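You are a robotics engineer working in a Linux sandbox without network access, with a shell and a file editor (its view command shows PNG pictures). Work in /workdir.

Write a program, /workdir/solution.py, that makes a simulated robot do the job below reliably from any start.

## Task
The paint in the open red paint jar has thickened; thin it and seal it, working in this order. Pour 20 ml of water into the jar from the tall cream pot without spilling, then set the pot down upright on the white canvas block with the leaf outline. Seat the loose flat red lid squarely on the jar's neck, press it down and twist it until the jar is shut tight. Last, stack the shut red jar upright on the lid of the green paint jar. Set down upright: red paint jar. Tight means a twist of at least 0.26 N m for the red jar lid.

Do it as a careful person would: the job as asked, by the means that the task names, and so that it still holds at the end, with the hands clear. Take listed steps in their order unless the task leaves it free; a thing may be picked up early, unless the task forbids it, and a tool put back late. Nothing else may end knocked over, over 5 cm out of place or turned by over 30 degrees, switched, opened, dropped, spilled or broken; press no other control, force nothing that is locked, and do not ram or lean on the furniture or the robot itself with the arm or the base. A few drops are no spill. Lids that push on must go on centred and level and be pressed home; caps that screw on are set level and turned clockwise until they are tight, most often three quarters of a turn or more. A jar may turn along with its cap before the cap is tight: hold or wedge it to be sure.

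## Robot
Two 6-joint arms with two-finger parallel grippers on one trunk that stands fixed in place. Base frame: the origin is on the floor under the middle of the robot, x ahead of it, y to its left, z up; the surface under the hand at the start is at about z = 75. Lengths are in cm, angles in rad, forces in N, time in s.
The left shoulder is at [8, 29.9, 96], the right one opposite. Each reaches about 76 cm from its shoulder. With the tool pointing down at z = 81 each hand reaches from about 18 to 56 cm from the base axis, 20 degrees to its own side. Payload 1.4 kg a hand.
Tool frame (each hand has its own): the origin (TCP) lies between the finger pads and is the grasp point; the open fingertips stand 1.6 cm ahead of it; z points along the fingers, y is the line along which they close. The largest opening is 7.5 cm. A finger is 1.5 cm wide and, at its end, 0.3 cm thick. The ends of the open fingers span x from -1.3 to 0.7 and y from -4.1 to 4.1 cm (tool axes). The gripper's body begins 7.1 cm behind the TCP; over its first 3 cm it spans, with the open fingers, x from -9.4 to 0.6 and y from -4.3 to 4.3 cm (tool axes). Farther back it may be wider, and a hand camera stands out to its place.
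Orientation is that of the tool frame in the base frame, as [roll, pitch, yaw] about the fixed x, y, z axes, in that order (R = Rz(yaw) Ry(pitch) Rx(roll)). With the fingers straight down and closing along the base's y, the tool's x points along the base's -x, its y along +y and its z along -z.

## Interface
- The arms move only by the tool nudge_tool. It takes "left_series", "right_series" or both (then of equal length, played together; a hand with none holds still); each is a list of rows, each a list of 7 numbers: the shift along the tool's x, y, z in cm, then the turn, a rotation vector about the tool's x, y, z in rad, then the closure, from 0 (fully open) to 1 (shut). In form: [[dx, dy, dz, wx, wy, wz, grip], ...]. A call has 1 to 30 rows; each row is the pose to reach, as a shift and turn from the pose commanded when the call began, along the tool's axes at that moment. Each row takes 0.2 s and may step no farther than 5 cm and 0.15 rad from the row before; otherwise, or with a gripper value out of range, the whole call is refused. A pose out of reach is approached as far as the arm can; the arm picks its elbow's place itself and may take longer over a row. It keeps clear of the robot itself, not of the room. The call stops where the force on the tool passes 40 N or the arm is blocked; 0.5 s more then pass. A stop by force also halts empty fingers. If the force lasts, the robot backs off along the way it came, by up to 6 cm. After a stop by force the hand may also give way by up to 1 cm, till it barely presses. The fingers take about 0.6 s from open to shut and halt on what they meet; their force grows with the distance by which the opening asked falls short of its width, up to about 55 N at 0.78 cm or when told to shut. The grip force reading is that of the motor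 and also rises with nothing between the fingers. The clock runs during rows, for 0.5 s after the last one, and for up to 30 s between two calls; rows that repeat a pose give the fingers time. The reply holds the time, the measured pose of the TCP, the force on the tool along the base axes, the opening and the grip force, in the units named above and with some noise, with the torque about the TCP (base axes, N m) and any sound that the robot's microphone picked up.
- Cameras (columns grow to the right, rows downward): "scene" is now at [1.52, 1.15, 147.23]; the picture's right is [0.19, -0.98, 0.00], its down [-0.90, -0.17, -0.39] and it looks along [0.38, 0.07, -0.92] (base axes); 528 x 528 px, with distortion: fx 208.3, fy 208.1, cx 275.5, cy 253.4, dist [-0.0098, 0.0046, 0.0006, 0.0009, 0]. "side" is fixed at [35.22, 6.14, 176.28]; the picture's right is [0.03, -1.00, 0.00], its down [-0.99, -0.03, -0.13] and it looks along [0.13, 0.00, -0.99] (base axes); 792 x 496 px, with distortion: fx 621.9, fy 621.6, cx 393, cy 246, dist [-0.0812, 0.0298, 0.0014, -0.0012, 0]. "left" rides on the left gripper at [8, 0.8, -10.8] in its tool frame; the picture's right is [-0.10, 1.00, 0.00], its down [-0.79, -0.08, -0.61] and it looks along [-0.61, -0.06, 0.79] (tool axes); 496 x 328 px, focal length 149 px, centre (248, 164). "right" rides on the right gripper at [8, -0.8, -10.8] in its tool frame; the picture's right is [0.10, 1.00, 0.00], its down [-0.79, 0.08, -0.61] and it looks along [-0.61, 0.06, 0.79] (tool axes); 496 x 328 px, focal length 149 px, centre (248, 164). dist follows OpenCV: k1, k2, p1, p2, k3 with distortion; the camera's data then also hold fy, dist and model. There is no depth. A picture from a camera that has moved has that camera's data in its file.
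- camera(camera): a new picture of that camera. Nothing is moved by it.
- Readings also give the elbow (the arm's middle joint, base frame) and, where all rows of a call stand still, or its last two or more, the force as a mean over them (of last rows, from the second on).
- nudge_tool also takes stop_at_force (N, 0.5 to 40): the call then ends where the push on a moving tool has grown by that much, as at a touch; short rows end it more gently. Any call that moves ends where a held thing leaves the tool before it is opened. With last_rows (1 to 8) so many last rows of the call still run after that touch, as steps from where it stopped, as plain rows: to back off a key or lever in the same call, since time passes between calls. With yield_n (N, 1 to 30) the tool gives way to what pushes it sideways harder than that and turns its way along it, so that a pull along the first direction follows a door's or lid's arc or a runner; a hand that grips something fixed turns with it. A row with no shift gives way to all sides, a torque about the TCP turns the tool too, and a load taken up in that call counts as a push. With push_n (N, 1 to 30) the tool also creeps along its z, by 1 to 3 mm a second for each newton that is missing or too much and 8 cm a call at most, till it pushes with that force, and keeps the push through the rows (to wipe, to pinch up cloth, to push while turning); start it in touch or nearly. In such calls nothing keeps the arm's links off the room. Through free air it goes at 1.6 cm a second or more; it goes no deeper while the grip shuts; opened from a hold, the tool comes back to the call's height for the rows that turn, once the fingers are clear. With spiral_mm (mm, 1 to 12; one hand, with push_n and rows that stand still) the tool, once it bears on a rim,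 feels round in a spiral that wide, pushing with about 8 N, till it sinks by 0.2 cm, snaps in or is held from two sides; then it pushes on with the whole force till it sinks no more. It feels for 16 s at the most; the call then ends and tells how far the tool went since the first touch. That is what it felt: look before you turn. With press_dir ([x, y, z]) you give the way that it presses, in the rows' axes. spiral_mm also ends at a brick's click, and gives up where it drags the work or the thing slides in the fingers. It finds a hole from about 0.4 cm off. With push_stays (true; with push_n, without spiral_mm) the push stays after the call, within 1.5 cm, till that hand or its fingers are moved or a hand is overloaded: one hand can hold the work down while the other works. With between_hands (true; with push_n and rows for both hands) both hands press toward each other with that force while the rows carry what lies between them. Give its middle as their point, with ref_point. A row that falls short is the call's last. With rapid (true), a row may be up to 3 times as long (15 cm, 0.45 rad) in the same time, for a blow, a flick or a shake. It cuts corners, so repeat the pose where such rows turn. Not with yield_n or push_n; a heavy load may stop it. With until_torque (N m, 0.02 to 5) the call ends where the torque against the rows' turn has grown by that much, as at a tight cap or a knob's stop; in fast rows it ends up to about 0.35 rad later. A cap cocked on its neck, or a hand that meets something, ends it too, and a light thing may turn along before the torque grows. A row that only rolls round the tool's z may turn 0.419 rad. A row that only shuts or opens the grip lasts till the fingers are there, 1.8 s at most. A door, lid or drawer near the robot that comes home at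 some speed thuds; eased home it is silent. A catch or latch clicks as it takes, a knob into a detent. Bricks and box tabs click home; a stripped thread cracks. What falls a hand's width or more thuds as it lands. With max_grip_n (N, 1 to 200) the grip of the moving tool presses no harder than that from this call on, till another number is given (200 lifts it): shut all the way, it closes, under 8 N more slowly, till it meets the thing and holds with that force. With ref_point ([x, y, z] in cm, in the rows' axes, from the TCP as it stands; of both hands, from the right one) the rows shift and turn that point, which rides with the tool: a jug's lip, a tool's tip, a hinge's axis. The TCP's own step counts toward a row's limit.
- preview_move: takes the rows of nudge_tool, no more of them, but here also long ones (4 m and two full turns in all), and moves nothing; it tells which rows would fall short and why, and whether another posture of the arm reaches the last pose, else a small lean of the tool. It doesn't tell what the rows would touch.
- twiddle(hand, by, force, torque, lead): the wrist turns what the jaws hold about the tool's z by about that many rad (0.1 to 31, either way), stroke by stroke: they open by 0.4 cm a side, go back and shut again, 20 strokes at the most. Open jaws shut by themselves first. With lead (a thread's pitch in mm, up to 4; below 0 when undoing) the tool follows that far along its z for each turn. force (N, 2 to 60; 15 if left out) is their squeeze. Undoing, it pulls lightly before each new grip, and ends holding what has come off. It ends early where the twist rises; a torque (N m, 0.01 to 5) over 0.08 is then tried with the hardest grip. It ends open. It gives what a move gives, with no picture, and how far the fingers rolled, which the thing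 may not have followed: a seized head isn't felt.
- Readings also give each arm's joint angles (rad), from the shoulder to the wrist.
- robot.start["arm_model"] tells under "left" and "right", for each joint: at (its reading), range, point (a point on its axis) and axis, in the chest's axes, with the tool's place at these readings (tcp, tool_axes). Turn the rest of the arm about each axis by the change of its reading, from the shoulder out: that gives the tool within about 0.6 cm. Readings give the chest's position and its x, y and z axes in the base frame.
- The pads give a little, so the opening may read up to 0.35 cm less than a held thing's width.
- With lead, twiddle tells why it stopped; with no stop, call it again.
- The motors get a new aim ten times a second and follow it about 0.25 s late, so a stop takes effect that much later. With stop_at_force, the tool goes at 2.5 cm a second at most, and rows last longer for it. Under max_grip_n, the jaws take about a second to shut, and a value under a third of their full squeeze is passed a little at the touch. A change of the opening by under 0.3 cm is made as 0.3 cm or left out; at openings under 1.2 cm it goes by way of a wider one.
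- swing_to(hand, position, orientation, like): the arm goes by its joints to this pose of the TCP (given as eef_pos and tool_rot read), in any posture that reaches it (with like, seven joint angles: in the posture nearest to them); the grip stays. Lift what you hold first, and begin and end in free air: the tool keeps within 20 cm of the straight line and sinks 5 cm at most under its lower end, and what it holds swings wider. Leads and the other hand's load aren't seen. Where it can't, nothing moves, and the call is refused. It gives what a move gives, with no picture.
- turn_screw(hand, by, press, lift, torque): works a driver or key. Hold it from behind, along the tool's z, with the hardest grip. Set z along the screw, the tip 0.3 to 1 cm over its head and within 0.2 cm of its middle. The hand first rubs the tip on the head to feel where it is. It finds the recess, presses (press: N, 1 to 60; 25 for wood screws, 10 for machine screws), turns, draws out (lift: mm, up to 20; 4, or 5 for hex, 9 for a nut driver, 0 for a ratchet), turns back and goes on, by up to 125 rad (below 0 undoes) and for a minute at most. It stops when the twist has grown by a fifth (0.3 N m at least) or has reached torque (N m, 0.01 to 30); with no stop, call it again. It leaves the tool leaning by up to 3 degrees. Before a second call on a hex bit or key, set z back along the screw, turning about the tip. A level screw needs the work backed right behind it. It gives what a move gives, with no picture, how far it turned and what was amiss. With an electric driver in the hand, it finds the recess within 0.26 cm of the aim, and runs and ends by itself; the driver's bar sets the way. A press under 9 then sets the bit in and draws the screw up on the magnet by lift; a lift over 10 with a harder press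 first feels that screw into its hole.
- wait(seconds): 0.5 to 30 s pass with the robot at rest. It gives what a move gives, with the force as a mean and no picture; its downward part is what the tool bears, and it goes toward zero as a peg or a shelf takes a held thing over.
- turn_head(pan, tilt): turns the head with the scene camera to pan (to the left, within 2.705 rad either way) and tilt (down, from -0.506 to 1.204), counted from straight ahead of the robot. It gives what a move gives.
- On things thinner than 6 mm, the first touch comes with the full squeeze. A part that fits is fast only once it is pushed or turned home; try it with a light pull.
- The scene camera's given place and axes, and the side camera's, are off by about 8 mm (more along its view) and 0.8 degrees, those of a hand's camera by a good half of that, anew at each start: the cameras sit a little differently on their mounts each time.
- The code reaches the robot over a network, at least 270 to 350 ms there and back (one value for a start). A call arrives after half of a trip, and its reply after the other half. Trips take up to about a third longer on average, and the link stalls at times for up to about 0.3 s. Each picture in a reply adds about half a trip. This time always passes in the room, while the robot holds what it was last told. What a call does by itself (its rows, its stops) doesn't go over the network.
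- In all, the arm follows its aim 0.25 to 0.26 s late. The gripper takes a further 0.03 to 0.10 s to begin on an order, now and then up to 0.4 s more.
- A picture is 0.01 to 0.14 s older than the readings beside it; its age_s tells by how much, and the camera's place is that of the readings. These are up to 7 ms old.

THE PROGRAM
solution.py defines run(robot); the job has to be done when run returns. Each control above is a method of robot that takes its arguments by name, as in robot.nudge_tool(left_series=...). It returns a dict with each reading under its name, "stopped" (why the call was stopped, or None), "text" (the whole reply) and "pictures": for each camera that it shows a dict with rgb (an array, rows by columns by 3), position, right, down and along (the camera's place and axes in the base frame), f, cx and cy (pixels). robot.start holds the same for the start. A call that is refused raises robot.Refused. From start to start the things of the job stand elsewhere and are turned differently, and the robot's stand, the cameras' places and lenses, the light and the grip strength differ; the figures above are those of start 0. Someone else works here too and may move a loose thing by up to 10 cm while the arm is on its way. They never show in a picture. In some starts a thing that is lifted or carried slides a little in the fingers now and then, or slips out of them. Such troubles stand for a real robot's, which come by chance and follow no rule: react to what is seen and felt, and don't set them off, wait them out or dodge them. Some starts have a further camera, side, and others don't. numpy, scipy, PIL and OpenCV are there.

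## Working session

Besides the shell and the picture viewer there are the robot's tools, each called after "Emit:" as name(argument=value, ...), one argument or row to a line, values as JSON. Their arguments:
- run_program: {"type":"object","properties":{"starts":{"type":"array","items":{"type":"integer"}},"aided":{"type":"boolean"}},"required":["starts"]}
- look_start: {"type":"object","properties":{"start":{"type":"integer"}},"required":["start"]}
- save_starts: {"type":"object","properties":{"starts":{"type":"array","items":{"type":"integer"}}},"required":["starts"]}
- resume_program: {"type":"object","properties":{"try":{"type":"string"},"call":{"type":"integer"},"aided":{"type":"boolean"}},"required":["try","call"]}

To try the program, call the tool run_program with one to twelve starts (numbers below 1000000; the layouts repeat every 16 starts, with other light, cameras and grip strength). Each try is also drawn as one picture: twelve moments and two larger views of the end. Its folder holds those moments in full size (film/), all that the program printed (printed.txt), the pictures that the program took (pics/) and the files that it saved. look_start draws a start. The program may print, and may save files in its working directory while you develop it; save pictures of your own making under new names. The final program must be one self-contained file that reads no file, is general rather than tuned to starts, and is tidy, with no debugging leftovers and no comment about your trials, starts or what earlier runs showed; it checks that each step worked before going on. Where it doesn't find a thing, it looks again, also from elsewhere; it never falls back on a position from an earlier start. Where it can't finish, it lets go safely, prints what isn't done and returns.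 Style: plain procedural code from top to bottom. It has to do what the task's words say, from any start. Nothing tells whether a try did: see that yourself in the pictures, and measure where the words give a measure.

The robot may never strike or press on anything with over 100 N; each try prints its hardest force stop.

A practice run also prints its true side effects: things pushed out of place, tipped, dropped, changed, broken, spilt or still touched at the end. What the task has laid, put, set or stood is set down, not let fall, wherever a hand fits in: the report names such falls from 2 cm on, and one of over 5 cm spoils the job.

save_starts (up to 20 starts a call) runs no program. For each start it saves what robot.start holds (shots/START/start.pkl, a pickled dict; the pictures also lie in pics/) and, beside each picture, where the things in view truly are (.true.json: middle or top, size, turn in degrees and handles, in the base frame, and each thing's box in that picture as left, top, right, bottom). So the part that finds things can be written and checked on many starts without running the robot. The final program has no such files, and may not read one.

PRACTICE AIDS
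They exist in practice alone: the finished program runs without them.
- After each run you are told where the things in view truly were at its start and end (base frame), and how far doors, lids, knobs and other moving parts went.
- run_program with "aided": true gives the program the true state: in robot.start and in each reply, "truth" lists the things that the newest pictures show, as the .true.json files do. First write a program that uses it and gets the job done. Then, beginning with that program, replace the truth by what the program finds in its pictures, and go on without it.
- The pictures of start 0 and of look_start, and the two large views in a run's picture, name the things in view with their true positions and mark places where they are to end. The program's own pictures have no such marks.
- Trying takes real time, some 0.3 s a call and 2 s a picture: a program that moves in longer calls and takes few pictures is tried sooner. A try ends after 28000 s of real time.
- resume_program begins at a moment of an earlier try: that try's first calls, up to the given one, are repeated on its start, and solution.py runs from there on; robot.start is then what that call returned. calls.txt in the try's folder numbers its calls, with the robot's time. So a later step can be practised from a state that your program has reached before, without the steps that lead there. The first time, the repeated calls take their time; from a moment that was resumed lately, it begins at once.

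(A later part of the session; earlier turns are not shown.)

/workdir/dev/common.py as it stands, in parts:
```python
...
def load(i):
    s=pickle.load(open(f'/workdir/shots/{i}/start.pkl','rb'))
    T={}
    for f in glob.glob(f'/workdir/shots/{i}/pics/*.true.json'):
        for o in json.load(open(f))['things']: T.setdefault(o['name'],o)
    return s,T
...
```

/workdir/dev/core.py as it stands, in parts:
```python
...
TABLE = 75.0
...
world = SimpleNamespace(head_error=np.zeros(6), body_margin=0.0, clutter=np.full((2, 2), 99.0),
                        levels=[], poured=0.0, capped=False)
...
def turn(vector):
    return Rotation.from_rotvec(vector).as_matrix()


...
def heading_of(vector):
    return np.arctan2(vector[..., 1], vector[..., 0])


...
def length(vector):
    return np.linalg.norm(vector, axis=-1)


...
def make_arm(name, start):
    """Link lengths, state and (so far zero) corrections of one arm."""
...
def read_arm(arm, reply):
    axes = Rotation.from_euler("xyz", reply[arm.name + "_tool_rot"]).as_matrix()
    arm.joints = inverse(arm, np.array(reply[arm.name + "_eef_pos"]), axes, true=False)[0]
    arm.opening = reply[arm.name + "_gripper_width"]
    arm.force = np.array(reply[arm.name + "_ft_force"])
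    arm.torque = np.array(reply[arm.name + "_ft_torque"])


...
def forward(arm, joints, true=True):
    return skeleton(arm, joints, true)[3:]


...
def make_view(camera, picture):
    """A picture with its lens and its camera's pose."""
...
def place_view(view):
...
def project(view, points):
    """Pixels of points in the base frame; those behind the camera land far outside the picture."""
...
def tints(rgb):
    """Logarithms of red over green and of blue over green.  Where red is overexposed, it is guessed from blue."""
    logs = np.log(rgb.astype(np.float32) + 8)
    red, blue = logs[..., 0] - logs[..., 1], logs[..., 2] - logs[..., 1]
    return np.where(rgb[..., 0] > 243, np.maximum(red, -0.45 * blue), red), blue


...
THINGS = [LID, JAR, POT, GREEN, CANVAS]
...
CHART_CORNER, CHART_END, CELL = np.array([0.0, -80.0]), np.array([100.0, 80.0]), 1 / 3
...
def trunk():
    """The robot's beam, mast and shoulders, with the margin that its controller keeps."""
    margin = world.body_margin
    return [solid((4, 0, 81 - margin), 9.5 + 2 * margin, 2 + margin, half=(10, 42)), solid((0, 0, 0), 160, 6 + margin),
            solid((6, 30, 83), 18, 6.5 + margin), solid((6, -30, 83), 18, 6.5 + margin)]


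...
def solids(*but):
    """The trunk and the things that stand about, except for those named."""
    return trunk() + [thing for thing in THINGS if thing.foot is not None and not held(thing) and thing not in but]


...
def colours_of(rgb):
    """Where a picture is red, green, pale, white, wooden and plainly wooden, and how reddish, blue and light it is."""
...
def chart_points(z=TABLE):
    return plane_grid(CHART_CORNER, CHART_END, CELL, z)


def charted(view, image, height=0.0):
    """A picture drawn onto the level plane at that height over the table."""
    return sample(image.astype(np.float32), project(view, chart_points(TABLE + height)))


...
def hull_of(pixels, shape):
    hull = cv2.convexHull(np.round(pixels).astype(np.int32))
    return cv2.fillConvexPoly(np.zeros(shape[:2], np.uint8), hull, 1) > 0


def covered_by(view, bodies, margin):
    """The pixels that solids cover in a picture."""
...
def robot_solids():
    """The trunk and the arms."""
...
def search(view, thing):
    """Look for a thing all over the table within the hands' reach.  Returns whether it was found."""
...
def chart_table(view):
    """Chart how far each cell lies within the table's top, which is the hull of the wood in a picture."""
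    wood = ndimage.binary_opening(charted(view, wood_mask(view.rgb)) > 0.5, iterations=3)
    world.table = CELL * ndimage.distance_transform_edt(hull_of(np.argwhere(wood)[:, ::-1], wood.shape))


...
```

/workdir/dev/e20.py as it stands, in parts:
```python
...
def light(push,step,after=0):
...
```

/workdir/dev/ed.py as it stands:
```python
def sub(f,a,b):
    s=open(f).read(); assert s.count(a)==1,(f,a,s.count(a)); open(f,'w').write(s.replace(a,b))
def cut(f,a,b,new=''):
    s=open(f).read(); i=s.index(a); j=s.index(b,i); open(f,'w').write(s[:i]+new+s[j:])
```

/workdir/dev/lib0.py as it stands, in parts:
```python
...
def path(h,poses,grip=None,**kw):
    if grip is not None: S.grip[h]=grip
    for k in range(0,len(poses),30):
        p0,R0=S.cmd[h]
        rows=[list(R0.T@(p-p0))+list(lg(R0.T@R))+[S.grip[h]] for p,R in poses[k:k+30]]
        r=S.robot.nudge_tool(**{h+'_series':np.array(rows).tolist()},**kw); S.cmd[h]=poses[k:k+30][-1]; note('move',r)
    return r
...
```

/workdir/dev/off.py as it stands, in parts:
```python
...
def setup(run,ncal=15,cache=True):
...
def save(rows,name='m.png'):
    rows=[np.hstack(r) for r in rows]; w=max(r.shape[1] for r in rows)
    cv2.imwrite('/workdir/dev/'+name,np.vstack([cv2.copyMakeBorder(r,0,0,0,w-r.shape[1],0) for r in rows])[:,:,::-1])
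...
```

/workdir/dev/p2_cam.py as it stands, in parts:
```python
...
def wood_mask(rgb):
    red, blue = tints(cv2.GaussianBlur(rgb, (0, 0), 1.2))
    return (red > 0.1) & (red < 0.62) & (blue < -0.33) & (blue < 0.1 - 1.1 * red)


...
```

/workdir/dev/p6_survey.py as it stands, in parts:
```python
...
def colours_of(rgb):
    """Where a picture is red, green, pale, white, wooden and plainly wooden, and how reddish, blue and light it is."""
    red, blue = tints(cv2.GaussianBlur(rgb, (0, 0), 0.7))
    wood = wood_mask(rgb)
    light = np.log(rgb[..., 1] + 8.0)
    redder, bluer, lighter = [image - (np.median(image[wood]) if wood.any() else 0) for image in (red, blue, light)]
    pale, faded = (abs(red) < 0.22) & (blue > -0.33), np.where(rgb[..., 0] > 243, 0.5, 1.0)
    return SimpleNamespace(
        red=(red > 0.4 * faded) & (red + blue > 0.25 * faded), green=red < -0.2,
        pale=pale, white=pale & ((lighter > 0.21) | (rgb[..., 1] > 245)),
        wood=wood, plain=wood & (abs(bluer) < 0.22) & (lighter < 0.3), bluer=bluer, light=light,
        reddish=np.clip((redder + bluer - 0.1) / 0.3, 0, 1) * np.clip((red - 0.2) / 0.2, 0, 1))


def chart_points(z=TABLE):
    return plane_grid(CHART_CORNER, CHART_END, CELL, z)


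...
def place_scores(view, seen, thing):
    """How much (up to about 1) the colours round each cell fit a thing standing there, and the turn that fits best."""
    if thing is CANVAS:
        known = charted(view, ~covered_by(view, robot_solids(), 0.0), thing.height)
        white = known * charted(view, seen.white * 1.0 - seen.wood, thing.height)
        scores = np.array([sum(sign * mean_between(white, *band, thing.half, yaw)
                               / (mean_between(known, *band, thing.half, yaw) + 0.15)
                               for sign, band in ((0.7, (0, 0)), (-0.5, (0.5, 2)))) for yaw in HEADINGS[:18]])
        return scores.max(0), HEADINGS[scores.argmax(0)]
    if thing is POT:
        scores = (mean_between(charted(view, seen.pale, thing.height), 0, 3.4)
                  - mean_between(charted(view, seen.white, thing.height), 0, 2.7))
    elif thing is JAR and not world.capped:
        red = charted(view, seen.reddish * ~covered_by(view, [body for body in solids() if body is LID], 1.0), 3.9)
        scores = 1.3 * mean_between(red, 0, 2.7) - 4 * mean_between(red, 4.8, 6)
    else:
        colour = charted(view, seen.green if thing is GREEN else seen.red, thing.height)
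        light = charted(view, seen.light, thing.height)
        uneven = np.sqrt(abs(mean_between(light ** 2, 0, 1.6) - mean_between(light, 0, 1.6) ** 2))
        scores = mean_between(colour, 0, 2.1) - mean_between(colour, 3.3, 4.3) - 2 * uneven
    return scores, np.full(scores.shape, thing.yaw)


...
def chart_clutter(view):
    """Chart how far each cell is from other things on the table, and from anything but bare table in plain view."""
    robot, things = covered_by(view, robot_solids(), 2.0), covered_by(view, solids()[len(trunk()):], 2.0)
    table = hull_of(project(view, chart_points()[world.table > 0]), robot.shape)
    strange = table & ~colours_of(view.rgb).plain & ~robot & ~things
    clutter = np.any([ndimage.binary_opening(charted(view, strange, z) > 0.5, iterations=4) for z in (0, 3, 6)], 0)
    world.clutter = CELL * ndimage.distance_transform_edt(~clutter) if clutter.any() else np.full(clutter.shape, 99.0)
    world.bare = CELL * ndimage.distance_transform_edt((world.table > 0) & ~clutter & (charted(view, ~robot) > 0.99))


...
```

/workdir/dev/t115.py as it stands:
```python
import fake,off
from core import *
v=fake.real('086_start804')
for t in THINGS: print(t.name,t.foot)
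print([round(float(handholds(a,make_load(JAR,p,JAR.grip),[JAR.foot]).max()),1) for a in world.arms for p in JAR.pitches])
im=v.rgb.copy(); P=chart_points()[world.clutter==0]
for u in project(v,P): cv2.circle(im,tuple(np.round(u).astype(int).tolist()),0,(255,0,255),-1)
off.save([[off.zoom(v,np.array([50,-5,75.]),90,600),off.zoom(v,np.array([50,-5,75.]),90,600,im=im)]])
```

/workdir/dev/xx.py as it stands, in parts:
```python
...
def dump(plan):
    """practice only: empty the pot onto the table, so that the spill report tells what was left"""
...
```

```bash
cd /workdir/dev && sed -n 55,72p p2_cam.py; cat > t116.py <<'E'
# cache overview views (with things found) of all logged runs
import glob,os,pickle,off
from core import *
runs=sorted(os.path.basename(os.path.dirname(p)) for p in glob.glob('/workdir/runs/0*/log.pkl'))
runs=[r for r in runs if int(r[:3]) in (57,58,59,60,62,86)]
out={}
for run in runs:
    D=pickle.load(open(f'/workdir/runs/{run}/log.pkl','rb'))
    world.head_error=np.zeros(6); world.left,world.right=world.arms=[make_arm(n,D['start']) for n in('left','right')]
    ks=[k for k,e in enumerate(D['log']) if e['name']=='camera' and e['kw']['camera']=='scene']
    k=ks[1]
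    for a in world.arms: read_arm(a,D['log'][k-1]['reply'])
    v=make_view('scene',D['log'][k]['reply']['pictures']['scene']); place_view(v)
    for t in THINGS: t.foot=None; t.doubts=[]
    chart_table(v); [search(v,t) for t in THINGS]
    robot, things = covered_by(v, robot_solids(), 2.0), covered_by(v, solids()[len(trunk()):], 2.0)
    table = hull_of(project(v, chart_points()[world.table > 0]), robot.shape)
    out[run]=(v,robot,things,table,world.table,[t.foot for t in THINGS])
pickle.dump(out,open('cache/overviews.pkl','wb')); print(len(out))
E
time python3 t116.py; cat > t117.py <<'E'
import pickle,off
from core import *
O=pickle.load(open('cache/overviews.pkl','rb'))
v=O['086_start804'][0]; s=colours_of(v.rgb); red,blue=tints(cv2.GaussianBlur(v.rgb,(0,0),.7)); w=s.wood
print('median',np.median(red[w]),np.median(blue[w]),np.median(s.light[w]))
for y in range(-5,30,3):
    u=project(v,np.array([54.,y,75.])).round().astype(int); print(y,v.rgb[u[1],u[0]],w[u[1],u[0]],'red %.2f blue %.2f bluer %.2f lighter %.2f'%(red[u[1],u[0]],blue[u[1],u[0]],s.bluer[u[1],u[0]],s.light[u[1],u[0]]-np.median(s.light[w])))
for run,(v,robot,things,table,wt,F) in O.items():
    strange = table & ~colours_of(v.rgb).plain & ~robot & ~things
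    c=np.any([ndimage.binary_opening(charted(v, strange, z) > 0.5, iterations=4) for z in (0, 3, 6)], 0)
    P=chart_points(); near=(length(P[...,:2]-F[0][:2])<18)
    print(run[4:],int((c&near).sum()*CELL**2),end=' | ')
E
python3 t117.py
```

```text
def tints(rgb):
    """Logarithms of red over green and of blue over green.  Where red is overexposed, it is guessed from blue."""
    logs = np.log(rgb.astype(np.float32) + 8)
    red, blue = logs[..., 0] - logs[..., 1], logs[..., 2] - logs[..., 1]
    return np.where(rgb[..., 0] > 243, np.maximum(red, -0.45 * blue), red), blue


def wood_mask(rgb):
    red, blue = tints(cv2.GaussianBlur(rgb, (0, 0), 1.2))
    return (red > 0.1) & (red < 0.62) & (blue < -0.33) & (blue < 0.1 - 1.1 * red)


# ---------------------------------------------------------------- self-calibration

def table_features(view):
    """Marks in the table's grain: places on the table, rays in the camera's axes, descriptors."""
    low, step = np.array([15.0, -55.0]), 0.14
62
median 0.27958488 -0.48468018 5.087596335232384
-5 [164 107  77] False red 0.36 blue -0.29 bluer 0.19 lighter -0.34
-2 [217 162 120] False red 0.29 blue -0.31 bluer 0.17 lighter 0.05
1 [227 174 117] True red 0.26 blue -0.39 bluer 0.10 lighter 0.12
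4 [226 174 115] True red 0.25 blue -0.39 bluer 0.09 lighter 0.12
7 [207 157 111] True red 0.27 blue -0.34 bluer 0.15 lighter 0.02
10 [221 172 124] False red 0.24 blue -0.30 bluer 0.18 lighter 0.11
13 [214 167 122] False red 0.23 blue -0.28 bluer 0.20 lighter 0.08
16 [217 172 127] False red 0.23 blue -0.28 bluer 0.21 lighter 0.11
19 [213 166 123] False red 0.24 blue -0.28 bluer 0.20 lighter 0.07
22 [235 187 138] False red 0.22 blue -0.29 bluer 0.19 lighter 0.19
25 [229 181 130] False red 0.23 blue -0.32 bluer 0.16 lighter 0.15
28 [238 189 135] True red 0.23 blue -0.33 bluer 0.15 lighter 0.20
start300 0 | start301 0 | start302 0 | start303 0 | start304 0 | start305 0 | start306 0 | start307 0 | start308 0 | start309 0 | start310 0 | start312 0 | start100 0 | start101 0 | start102 0 | start103 0 | start104 0 | start105 0 | start107 0 | start98 0 | start400 0 | start401 0 | start402 0 | start403 0 | start404 0 | start405 0 | start406 0 | start411 0 | start412 0 | start413 0 | start414 0 | start415 0 | start496 0 | start498 0 | start499 0 | start500 0 | start501 0 | start503 0 | start504 0 | start505 0 | start506 0 | start509 0 | start511 0 | start517 0 | start620 0 | start621 0 | start622 0 | start623 0 | start624 0 | start625 0 | start628 0 | start629 0 | start631 0 | start632 0 | start633 0 | start634 0 | start508 0 | start509 0 | start510 0 | start804 146 | start806 0 | start809 0 | 
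real	5m14.252s
user	5m5.670s
sys	0m3.421s
```

```bash
cd /workdir/dev && cat > t118.py <<'E'
import pickle,off
from core import *
O=pickle.load(open('cache/overviews.pkl','rb')); P=chart_points(); rows=[]
for run,(v,robot,things,table,wt,F) in O.items():
    s=colours_of(v.rgb); red,blue=tints(cv2.GaussianBlur(v.rgb,(0,0),1.5)); w=s.wood
    near=(length(P[...,:2]-F[0][:2])<19)&(wt>2)&(charted(v,robot|things)<.01)
    b,r=charted(v,blue)[near],charted(v,red)[near]; mb=np.median(blue[w]); l=charted(v,cv2.GaussianBlur(s.light,(0,0),1.5))[near]-np.median(s.light[w])
    rows.append((np.percentile(b,97),mb,np.percentile(b,97)-mb,np.percentile(b,2)-mb,np.percentile(r,2),np.percentile(l,98),run))
rows.sort(reverse=True)
for r in rows[:12]+rows[-3:]: print('b97 %.2f median %.2f up %.2f down %.2f red2 %.2f light98 %.2f %s'%r)
R=np.array([r[:-1] for r in rows]); print(R.min(0),R.max(0))
E
python3 t118.py
```

```text
b97 -0.29 median -0.48 up 0.19 down -0.06 red2 0.23 light98 0.16 086_start804
b97 -0.35 median -0.52 up 0.17 down -0.05 red2 0.20 light98 0.18 086_start508
b97 -0.36 median -0.55 up 0.19 down -0.07 red2 0.24 light98 0.18 058_start100
b97 -0.37 median -0.54 up 0.17 down -0.06 red2 0.22 light98 0.18 059_start404
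b97 -0.37 median -0.55 up 0.18 down -0.05 red2 0.24 light98 0.16 086_start809
b97 -0.38 median -0.56 up 0.18 down -0.06 red2 0.24 light98 0.17 060_start500
b97 -0.39 median -0.58 up 0.19 down -0.06 red2 0.25 light98 0.19 060_start505
b97 -0.39 median -0.57 up 0.18 down -0.04 red2 0.25 light98 0.18 058_start101
b97 -0.39 median -0.57 up 0.18 down -0.04 red2 0.26 light98 0.20 060_start498
b97 -0.40 median -0.55 up 0.15 down -0.04 red2 0.26 light98 0.16 057_start312
b97 -0.40 median -0.56 up 0.15 down -0.03 red2 0.26 light98 0.16 062_start632
b97 -0.40 median -0.57 up 0.17 down -0.10 red2 0.25 light98 0.19 060_start496
b97 -0.51 median -0.61 up 0.10 down -0.09 red2 0.30 light98 0.15 060_start503
b97 -0.54 median -0.61 up 0.07 down -0.08 red2 0.28 light98 0.15 057_start305
b97 -0.55 median -0.60 up 0.05 down -0.07 red2 0.28 light98 0.13 062_start625
[-0.55 -0.68  0.05 -0.11  0.2   0.13] [-0.29 -0.48  0.2  -0.03  0.31  0.21]
```

```bash
cd /workdir/dev && cat > t119.py <<'E'
import pickle,off
from core import *
O=pickle.load(open('cache/overviews.pkl','rb')); P=chart_points(); tiles=[]; res=[]
def clut(v,plain,robot,things,table):
    strange = table & ~plain & ~robot & ~things
    return np.any([ndimage.binary_opening(charted(v, strange, z) > 0.5, iterations=4) for z in (0, 3, 6)], 0)
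for run,(v,robot,things,table,wt,F) in O.items():
    s=colours_of(v.rgb); red,blue=tints(cv2.GaussianBlur(v.rgb,(0,0),1.2)); lighter=s.light-np.median(s.light[s.wood])
    new=(red>.1)&(red<.62)&(s.bluer>-.22)&(s.bluer<.27)&(lighter<.3)
    a,b=clut(v,s.plain,robot,things,table),clut(v,new,robot,things,table)
    reach=np.minimum(length(P[...,:2]-(6,30)),length(P[...,:2]-(6,-30)))<68
    d=CELL*ndimage.distance_transform_edt(~b)
    res.append(((d*a*reach).max(),int((a&~b&reach).sum()*CELL**2),int((b&~a&reach).sum()*CELL**2),run,a,b))
res.sort(key=lambda r:-r[0])
for r in res[:14]: print('%.1f %d %d %s'%r[:4])
for r in res[:6]:
    v=O[r[3]][0]; im=np.uint8(np.stack([charted(v,v.rgb[...,k]) for k in range(3)],-1))
    for m,c in ((r[4],(255,0,255)),(r[5],(0,0,255))): im[m&~ndimage.binary_erosion(m)]=c
    tiles.append(im[60:,:][::-1,::-1].copy())
off.save([tiles[0:2],tiles[2:4],tiles[4:6]])
E
python3 t119.py
```

```text
28.2 414 0 086_start804
12.1 37 0 059_start414
11.0 30 0 059_start413
10.9 39 0 060_start509
10.7 46 0 058_start105
10.5 35 0 062_start621
10.5 38 0 086_start509
10.3 29 0 057_start301
10.3 49 0 086_start508
10.2 67 0 058_start101
10.2 61 0 060_start499
10.2 37 0 060_start501
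10.1 42 0 059_start405
10.1 44 0 059_start411
```

View /workdir/dev/m.png

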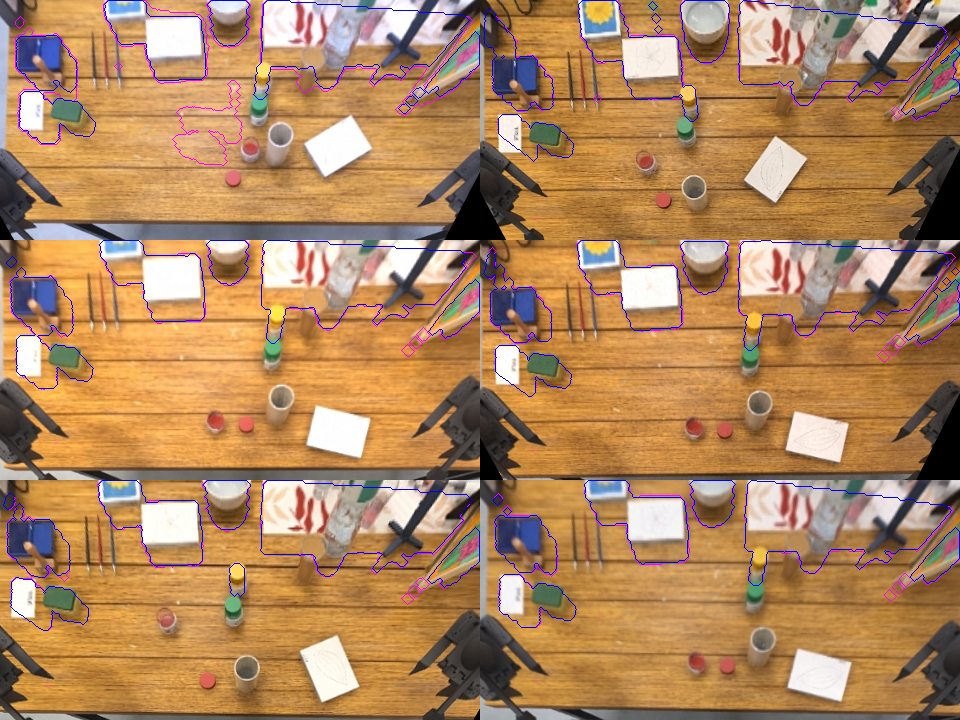

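```bash
cd /workdir/dev && sed -i 's/new=(red>.1)&(red<.62)&/new=(red>.1)\&(red<.62)\&(blue<0.1-1.1*red)\&(blue<-.2)\&/' t119.py && python3 t119.py; cat > t120.py <<'E'
import pickle,off
from core import *
D,V,T=off.setup('086_start510'); tiles=[]
for c in (102,104,110,157,214,261):
    v=[v for v in V if v.call==c][0]; tiles.append(cv2.resize(v.rgb[:,100:400],None,fx=1.3,fy=1.3)); print(c,v.truth['brush pot']['centre'],v.truth['brush pot']['tilt'],v.truth['leaf canvas block']['centre'])
for k in range(104,118):
    r=D['log'][k-1]['reply']
    if 'right_eef_pos' in r: print(k,D['log'][k-1]['name'],r['right_eef_pos'],r['right_ft_force'],r['right_gripper_width'],[(o['centre'],o['tilt']) for o in r.get('truth',[]) if o['name'] in('brush pot','leaf canvas block')])
off.save([tiles[:3],tiles[3:]],'m2.png')
E
python3 t120.py
```

```text
28.2 414 0 086_start804
12.1 35 0 059_start414
11.0 30 0 059_start413
10.9 39 0 060_start509
10.7 46 0 058_start105
10.5 35 0 062_start621
10.5 38 0 086_start509
10.3 29 0 057_start301
10.3 49 0 086_start508
10.2 67 0 058_start101
10.2 61 0 060_start499
10.2 37 0 060_start501
10.1 42 0 059_start405
10.1 44 0 059_start411
calibration: 91 pairs of pictures agree within 0.52 px
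102 [32.0, 7.7, 80.0] 0 [41.8, -18.3, 75.8]
104 [31.9, 7.7, 81.2] 0 [41.8, -18.3, 75.8]
110 [43.4, -3.9, 80.1] 3 [42.4, -18.8, 75.8]
157 [43.9, -4.0, 80.1] 1 [42.1, -19.4, 75.8]
214 [44.4, -5.1, 82.0] 4 [42.0, -19.5, 75.8]
261 [44.4, -5.0, 82.1] 0 [42.0, -19.5, 75.8]
105 nudge_tool [43.75, -3.74, 86.11] [-4.9, -1.7, 8.9] 7.11 [([43.3, -4.0, 80.2], 3), ([42.4, -18.8, 75.8], 0)]
106 nudge_tool [43.76, -3.74, 86.12] [-2.7, -1.8, 8.6] 7.11 [([43.4, -4.0, 80.1], 3), ([42.4, -18.8, 75.8], 0)]
107 nudge_tool [43.8, -3.7, 86.11] [-3.2, -2.1, 8.7] 7.11 [([43.4, -4.0, 80.1], 3), ([42.4, -18.8, 75.8], 0)]
108 wait [43.82, -3.65, 86.1] [-3.5, -1.9, 8.3] 7.11 [([43.4, -3.9, 80.1], 3), ([42.4, -18.8, 75.8], 0)]
111 nudge_tool [43.83, -3.63, 86.09] [-3.4, -2.7, 7.4] 7.11 [([43.5, -3.9, 80.1], 3), ([42.4, -18.8, 75.8], 0)]
112 nudge_tool [43.85, -3.61, 86.09] [-2.8, -1.2, 8.3] 7.11 [([43.5, -3.9, 80.1], 3), ([42.4, -18.8, 75.8], 0)]
113 nudge_tool [33.71, 8.82, 87.23] [-1.2, -3.6, 0.3] 7.11 [([34.3, 8.0, 80.2], 3), ([41.9, -19.3, 75.8], 0)]
114 nudge_tool [33.22, 9.38, 87.11] [1.3, -0.7, 3.7] 7.11 [([33.8, 8.6, 80.1], 2), ([41.9, -19.3, 75.8], 0)]
115 nudge_tool [33.13, 9.29, 86.98] [-0.6, -1.7, 4.8] 7.11 [([33.8, 8.6, 80.1], 1), ([41.9, -19.3, 75.8], 0)]
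116 nudge_tool [33.23, 9.26, 87.09] [-1.2, -1.6, 2.0] 7.11 [([33.8, 8.6, 80.1], 1), ([41.9, -19.3, 75.8], 0)]
117 nudge_tool [33.3, 9.26, 87.12] [0.3, -0.2, 0.7] 7.5 [([33.8, 8.5, 80.0], 0), ([41.9, -19.3, 75.8], 0)]
```

View /workdir/dev/m2.png

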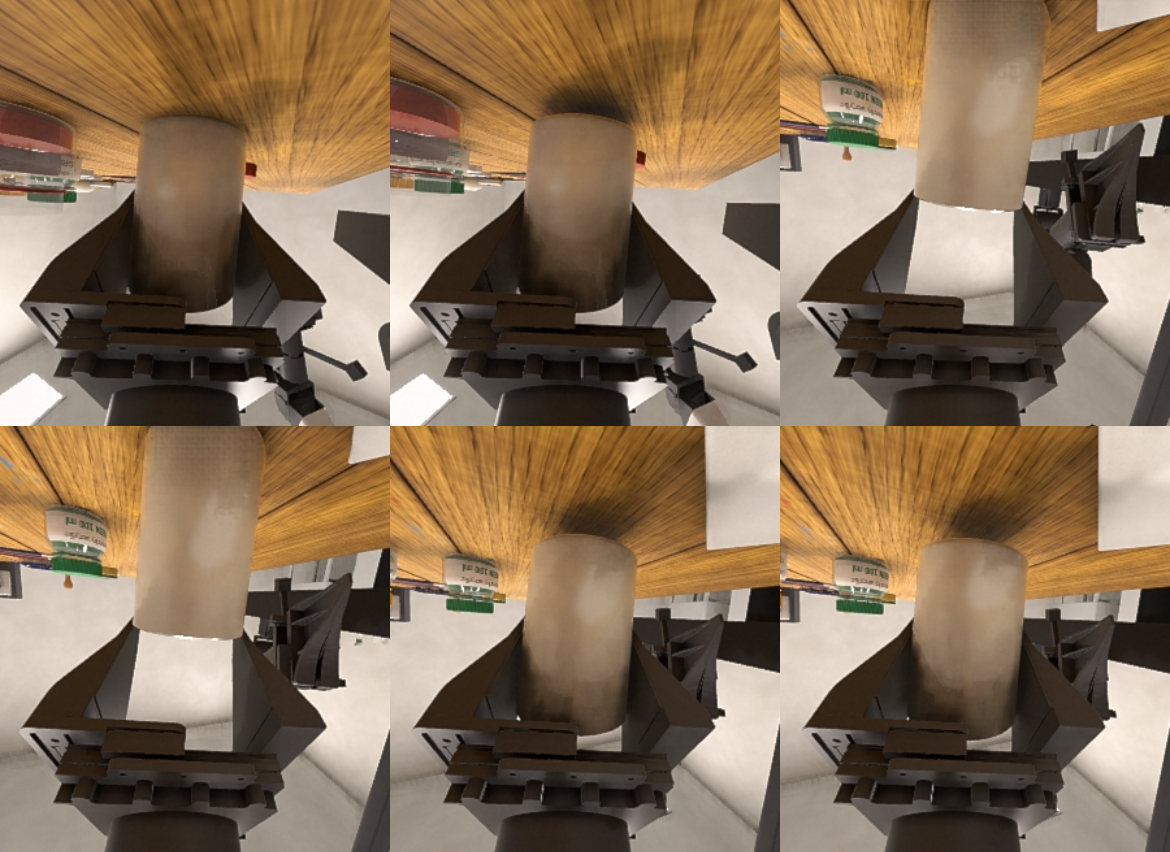

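```bash
cd /workdir/dev && cat > t121.py <<'E'
import pickle,off
from core import *
D,V,T=off.setup('086_start510'); A=world.right
for k in (105,151,152,208,209,255,256):
    e=D['log'][k-1]
    if 'right_series' not in e['kw']: continue
    j=k-2
    while 'right_eef_pos' not in D['log'][j]['reply']: j-=1
    read_arm(A,D['log'][j]['reply']); p,R=forward(A,A.joints); rows=np.array(e['kw']['right_series'])
    r=e['reply']
    print(k,len(rows),'t',r['time_s']-D['log'][j]['reply']['time_s'],r['right_eef_pos'],r['right_ft_force'],r['right_gripper_width'],r['right_gripper_force'],[(o['centre'],o['tilt']) for o in r.get('truth',[]) if o['name'] in('brush pot','leaf canvas block')])
    for w in rows[::3]:
        Rr=R@turn(w[3:6]); print('    ',np.round(p+R@w[:3],1),'head %.2f pitch %.2f'%(heading_of(Rr[:,1])-np.pi/2,np.arcsin(-Rr[2,2])),end='\n')
E
python3 t121.py
```

```text
105 29 t 7.200000000000017 [43.75, -3.74, 86.11] [-4.9, -1.7, 8.9] 7.11 50.5 [([43.3, -4.0, 80.2], 3), ([42.4, -18.8, 75.8], 0)]
     [32.4  7.5 82.3] head 1.05 pitch 0.55
     [32.   6.  84.4] head 1.08 pitch 0.57
     [31.   2.2 84.8] head 1.18 pitch 0.55
     [29.5 -1.9 84.8] head 1.28 pitch 0.58
     [30.4 -4.7 84.3] head 1.40 pitch 0.59
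     [32.3 -7.1 84.2] head 1.54 pitch 0.59
     [34.7 -8.6 84. ] head -4.63 pitch 0.59
     [38.5 -7.7 83.6] head -4.54 pitch 0.58
     [42.5 -7.1 83.3] head -4.46 pitch 0.57
     [43.5 -7.3 80.7] head -4.43 pitch 0.57
151 30 t 7.5 [38.49, -5.19, 86.14] [-8.2, 1.1, -0.5] 6.96 49.5 [([38.2, -5.5, 80.1], 2), ([42.1, -19.4, 75.8], 0)]
     [34.3  8.1 82.3] head 0.87 pitch 0.54
     [33.8  6.9 84.7] head 0.89 pitch 0.54
     [31.5  3.5 85. ] head 0.98 pitch 0.54
     [29.2  0.  85.2] head 1.06 pitch 0.55
     [26.7 -3.5 85.2] head 1.15 pitch 0.57
     [26.6 -6.  85. ] head 1.26 pitch 0.58
     [28.  -8.1 84.8] head 1.40 pitch 0.59
     [ 29.1 -10.3  84.7] head 1.54 pitch 0.59
     [32.1 -9.8 84.4] head -4.65 pitch 0.58
     [35.9 -8.5 84.1] head -4.58 pitch 0.58
152 7 t 2.1999999999999886 [44.03, -3.7, 85.88] [-2.4, -1.0, 7.3] 6.96 49.2 [([43.8, -4.0, 80.1], 1), ([42.1, -19.4, 75.8], 0)]
     [39.8 -6.  85.6] head -4.49 pitch 0.51
     [43.7 -5.3 85.4] head -4.42 pitch 0.51
     [43.4 -5.4 82.4] head -4.42 pitch 0.50
208 30 t 7.399999999999977 [38.86, -5.41, 85.19] [-7.0, -0.1, -1.7] 6.84 36.2 [([38.8, -6.0, 84.5], 4), ([42.0, -19.5, 75.8], 0)]
     [34.9  8.8 82.3] head 0.87 pitch 0.55
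     [34.3  7.7 84.6] head 0.89 pitch 0.55
     [31.8  4.4 84.9] head 0.98 pitch 0.55
     [29.4  1.1 85.2] head 1.06 pitch 0.55
     [26.8 -2.3 85.3] head 1.15 pitch 0.57
     [26.8 -4.7 85.4] head 1.26 pitch 0.57
     [27.9 -7.1 84.8] head 1.40 pitch 0.60
     [29.  -9.4 84.7] head 1.54 pitch 0.60
     [32.  -9.1 84.4] head -4.65 pitch 0.59
     [35.9 -8.  84.1] head -4.57 pitch 0.58
209 7 t 2.3000000000000114 [44.48, -4.45, 82.67] [1.6, 1.1, -1.4] 6.84 36.4 [([44.4, -5.0, 82.1], 4), ([42.0, -19.5, 75.8], 0)]
     [40.1 -6.4 84.7] head -4.50 pitch 0.55
     [44.1 -6.  84.5] head -4.43 pitch 0.55
     [43.9 -6.2 81.5] head -4.43 pitch 0.55
255 30 t 7.400000000000091 [44.39, -4.35, 85.38] [0.0, 0.8, -1.1] 6.83 36.2 [([44.4, -5.0, 84.9], 0), ([42.0, -19.5, 75.8], 0)]
     [34.5 10.6 82.5] head 0.87 pitch 0.54
     [34.7 10.8 86.3] head 0.87 pitch 0.54
     [35.3  9.9 88.8] head 0.93 pitch 0.54
     [37.1  7.7 88.7] head 1.07 pitch 0.55
     [38.9  5.4 87.9] head 1.22 pitch 0.57
     [40.4  3.  87.8] head 1.36 pitch 0.58
     [41.6  0.5 87.6] head 1.50 pitch 0.58
     [42.7 -1.9 87.5] head -4.64 pitch 0.58
     [43.7 -4.5 87.5] head -4.51 pitch 0.57
     [44.3 -6.4 86.4] head -4.42 pitch 0.57
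256 3 t 1.3999999999999773 [44.48, -4.4, 82.56] [-4.0, 1.4, 0.6] 6.83 35.8 [([44.4, -5.0, 82.1], 0), ([42.0, -19.5, 75.8], 0)]
     [44.3 -5.7 83.6] head -4.42 pitch 0.55
```

```bash
cd /workdir/dev && cat > t122.py <<'E'
import pickle,off
from core import *
O=pickle.load(open('cache/overviews.pkl','rb')); P=chart_points()
def clut(v,plain,robot,things,table):
    strange = table & ~plain & ~robot & ~things
    return np.any([ndimage.binary_opening(charted(v, strange, z) > 0.5, iterations=4) for z in (0, 3, 6)], 0)
reach=np.minimum(length(P[...,:2]-(6,30)),length(P[...,:2]-(6,-30)))<68
R={}
for run,(v,robot,things,table,wt,F) in O.items():
    s=colours_of(v.rgb); red,blue=tints(cv2.GaussianBlur(v.rgb,(0,0),1.2)); lighter=s.light-np.median(s.light[s.wood])
    a=clut(v,s.plain,robot,things,table); near=(length(P[...,:2]-F[0][:2])<25)&(length(P[...,:2]-F[3][:2]-(F[3]-F[0])[:2]*.5)>12)
    for th in (.17,.19,.21,.23,.25):
        b=clut(v,(red>.1)&(red<.62)&(blue<0.1-1.1*red)&(blue<-.2)&(s.bluer>-.22)&(s.bluer<th)&(lighter<.3),robot,things,table)
        R.setdefault(th,[]).append(((b&near).sum()*CELL**2,(CELL*ndimage.distance_transform_edt(~b)*a*reach).max()))
for th,r in R.items():
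    r=np.array(r); print(th,'starts with false clutter',(r[:,0]>0).sum(),'max area %.0f'%r[:,0].max(),'| starts losing >5cm',(r[:,1]>5).sum())
E
python3 t122.py
```

```text
0.17 starts with false clutter 37 max area 115 | starts losing >5cm 1
0.19 starts with false clutter 9 max area 45 | starts losing >5cm 1
0.21 starts with false clutter 5 max area 2 | starts losing >5cm 2
0.23 starts with false clutter 5 max area 1 | starts losing >5cm 3
0.25 starts with false clutter 4 max area 1 | starts losing >5cm 12
```

```bash
cd /workdir/dev && python3 - <<'E'
s=open('t122.py').read()
s=s.replace("    for th in (.17,.19,.21,.23,.25):","    m=(red>.1)&(red<.62)&(blue<0.1-1.1*red)&(blue<-.2); wide=lambda x:cv2.GaussianBlur(np.float32(x),(0,0),20); s.bluer=s.bluer-np.maximum(wide(s.bluer*m)/(wide(m)+.05),0)\n    for th in (.11,.13,.15,.17,.2,.22):")
open('t123.py','w').write(s)
E
python3 t123.py
```

```text
0.11 starts with false clutter 5 max area 2 | starts losing >5cm 1
0.13 starts with false clutter 5 max area 2 | starts losing >5cm 1
0.15 starts with false clutter 5 max area 1 | starts losing >5cm 1
0.17 starts with false clutter 4 max area 1 | starts losing >5cm 1
0.2 starts with false clutter 3 max area 0 | starts losing >5cm 4
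0.22 starts with false clutter 1 max area 0 | starts losing >5cm 5
```

```bash
cd /workdir/dev && python3 - <<'E'
from ed import *
sub('p2_cam.py',"def wood_mask(rgb):","def wood_mask(rgb, bluest=-0.33):")
sub('p2_cam.py',"(blue < -0.33) & (blue < 0.1","(blue < bluest) & (blue < 0.1")
sub('p6_survey.py','''"""Where a picture is red, green, pale, white, wooden and plainly wooden, and how reddish, blue and light it is."""''','''"""Where a picture is red, green, pale, white and wooden, and how reddish, blue and light it is."""''')
sub('p6_survey.py',"wood=wood, plain=wood & (abs(bluer) < 0.22) & (lighter < 0.3), bluer=bluer, light=light,","wood=wood, bluer=bluer, lighter=lighter,")
sub('p6_survey.py',"charted(view, seen.light, thing.height)","charted(view, seen.lighter, thing.height)")
sub('p6_survey.py','''def chart_points(z=TABLE):''','''def plain_wood(rgb):
    """Where a picture shows the bare table, with or without the broad, pale sheen of a lamp on it."""
    seen, wood = colours_of(rgb), wood_mask(rgb, bluest=-0.2)
    sheen, share = [cv2.GaussianBlur(np.float32(image), (0, 0), 20) for image in (seen.bluer * wood, wood)]
    bluer = seen.bluer - np.maximum(sheen / (share + 0.05), 0)
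    return wood & (bluer > -0.22) & (bluer < 0.17) & (seen.lighter < 0.3)


def chart_points(z=TABLE):''')
sub('p6_survey.py',"~colours_of(view.rgb).plain","~plain_wood(view.rgb)")
E
grep -n "\.light\b\|\.plain" p*.py; ./build.sh core >/dev/null; rm cache/real_086_start804.pkl; python3 t115.py; python3 sim.py 086_start804:0 086_start508:0 086_start809:0; ./build.sh x0.py
```

```text
red lid [43.03  2.25 75.  ]
red jar [51.33 -3.67 75.  ]
pot [ 50.93 -11.98  75.  ]
green jar [64.81 -6.14 75.  ]
leaf canvas [ 53.67 -32.67  75.  ]
[-8.8, -8.8, 2.1, 2.1, 1.8, 0.6, 1.6, -8.8, -8.8, -8.8]
804:0 2s grips 6 gap -0.3 done 
508:0 3s grips 0 gap 2.0 calibration: 91 pairs of pictures agree within 0.53 px | no way to pour from the pot into the jar | not done: pouring 20 ml of water into the red jar; standing the pot on the leaf canvas; sh lid[36.18 -4.  ] jar[47.33 -4.33] pot[ 53.55 -32.43] jar[64.6 -6. ] vas[ 21.33 -44.33]
809:0 3s grips 6 gap -0.3 calibration: 89 pairs of pictures agree within 0.60 px | done lid[36.12 -3.85] jar[32.67  9.33] pot[ 53.13 -32.38] jar[64.63 -6.31] vas[ 38.   -29.67]
```

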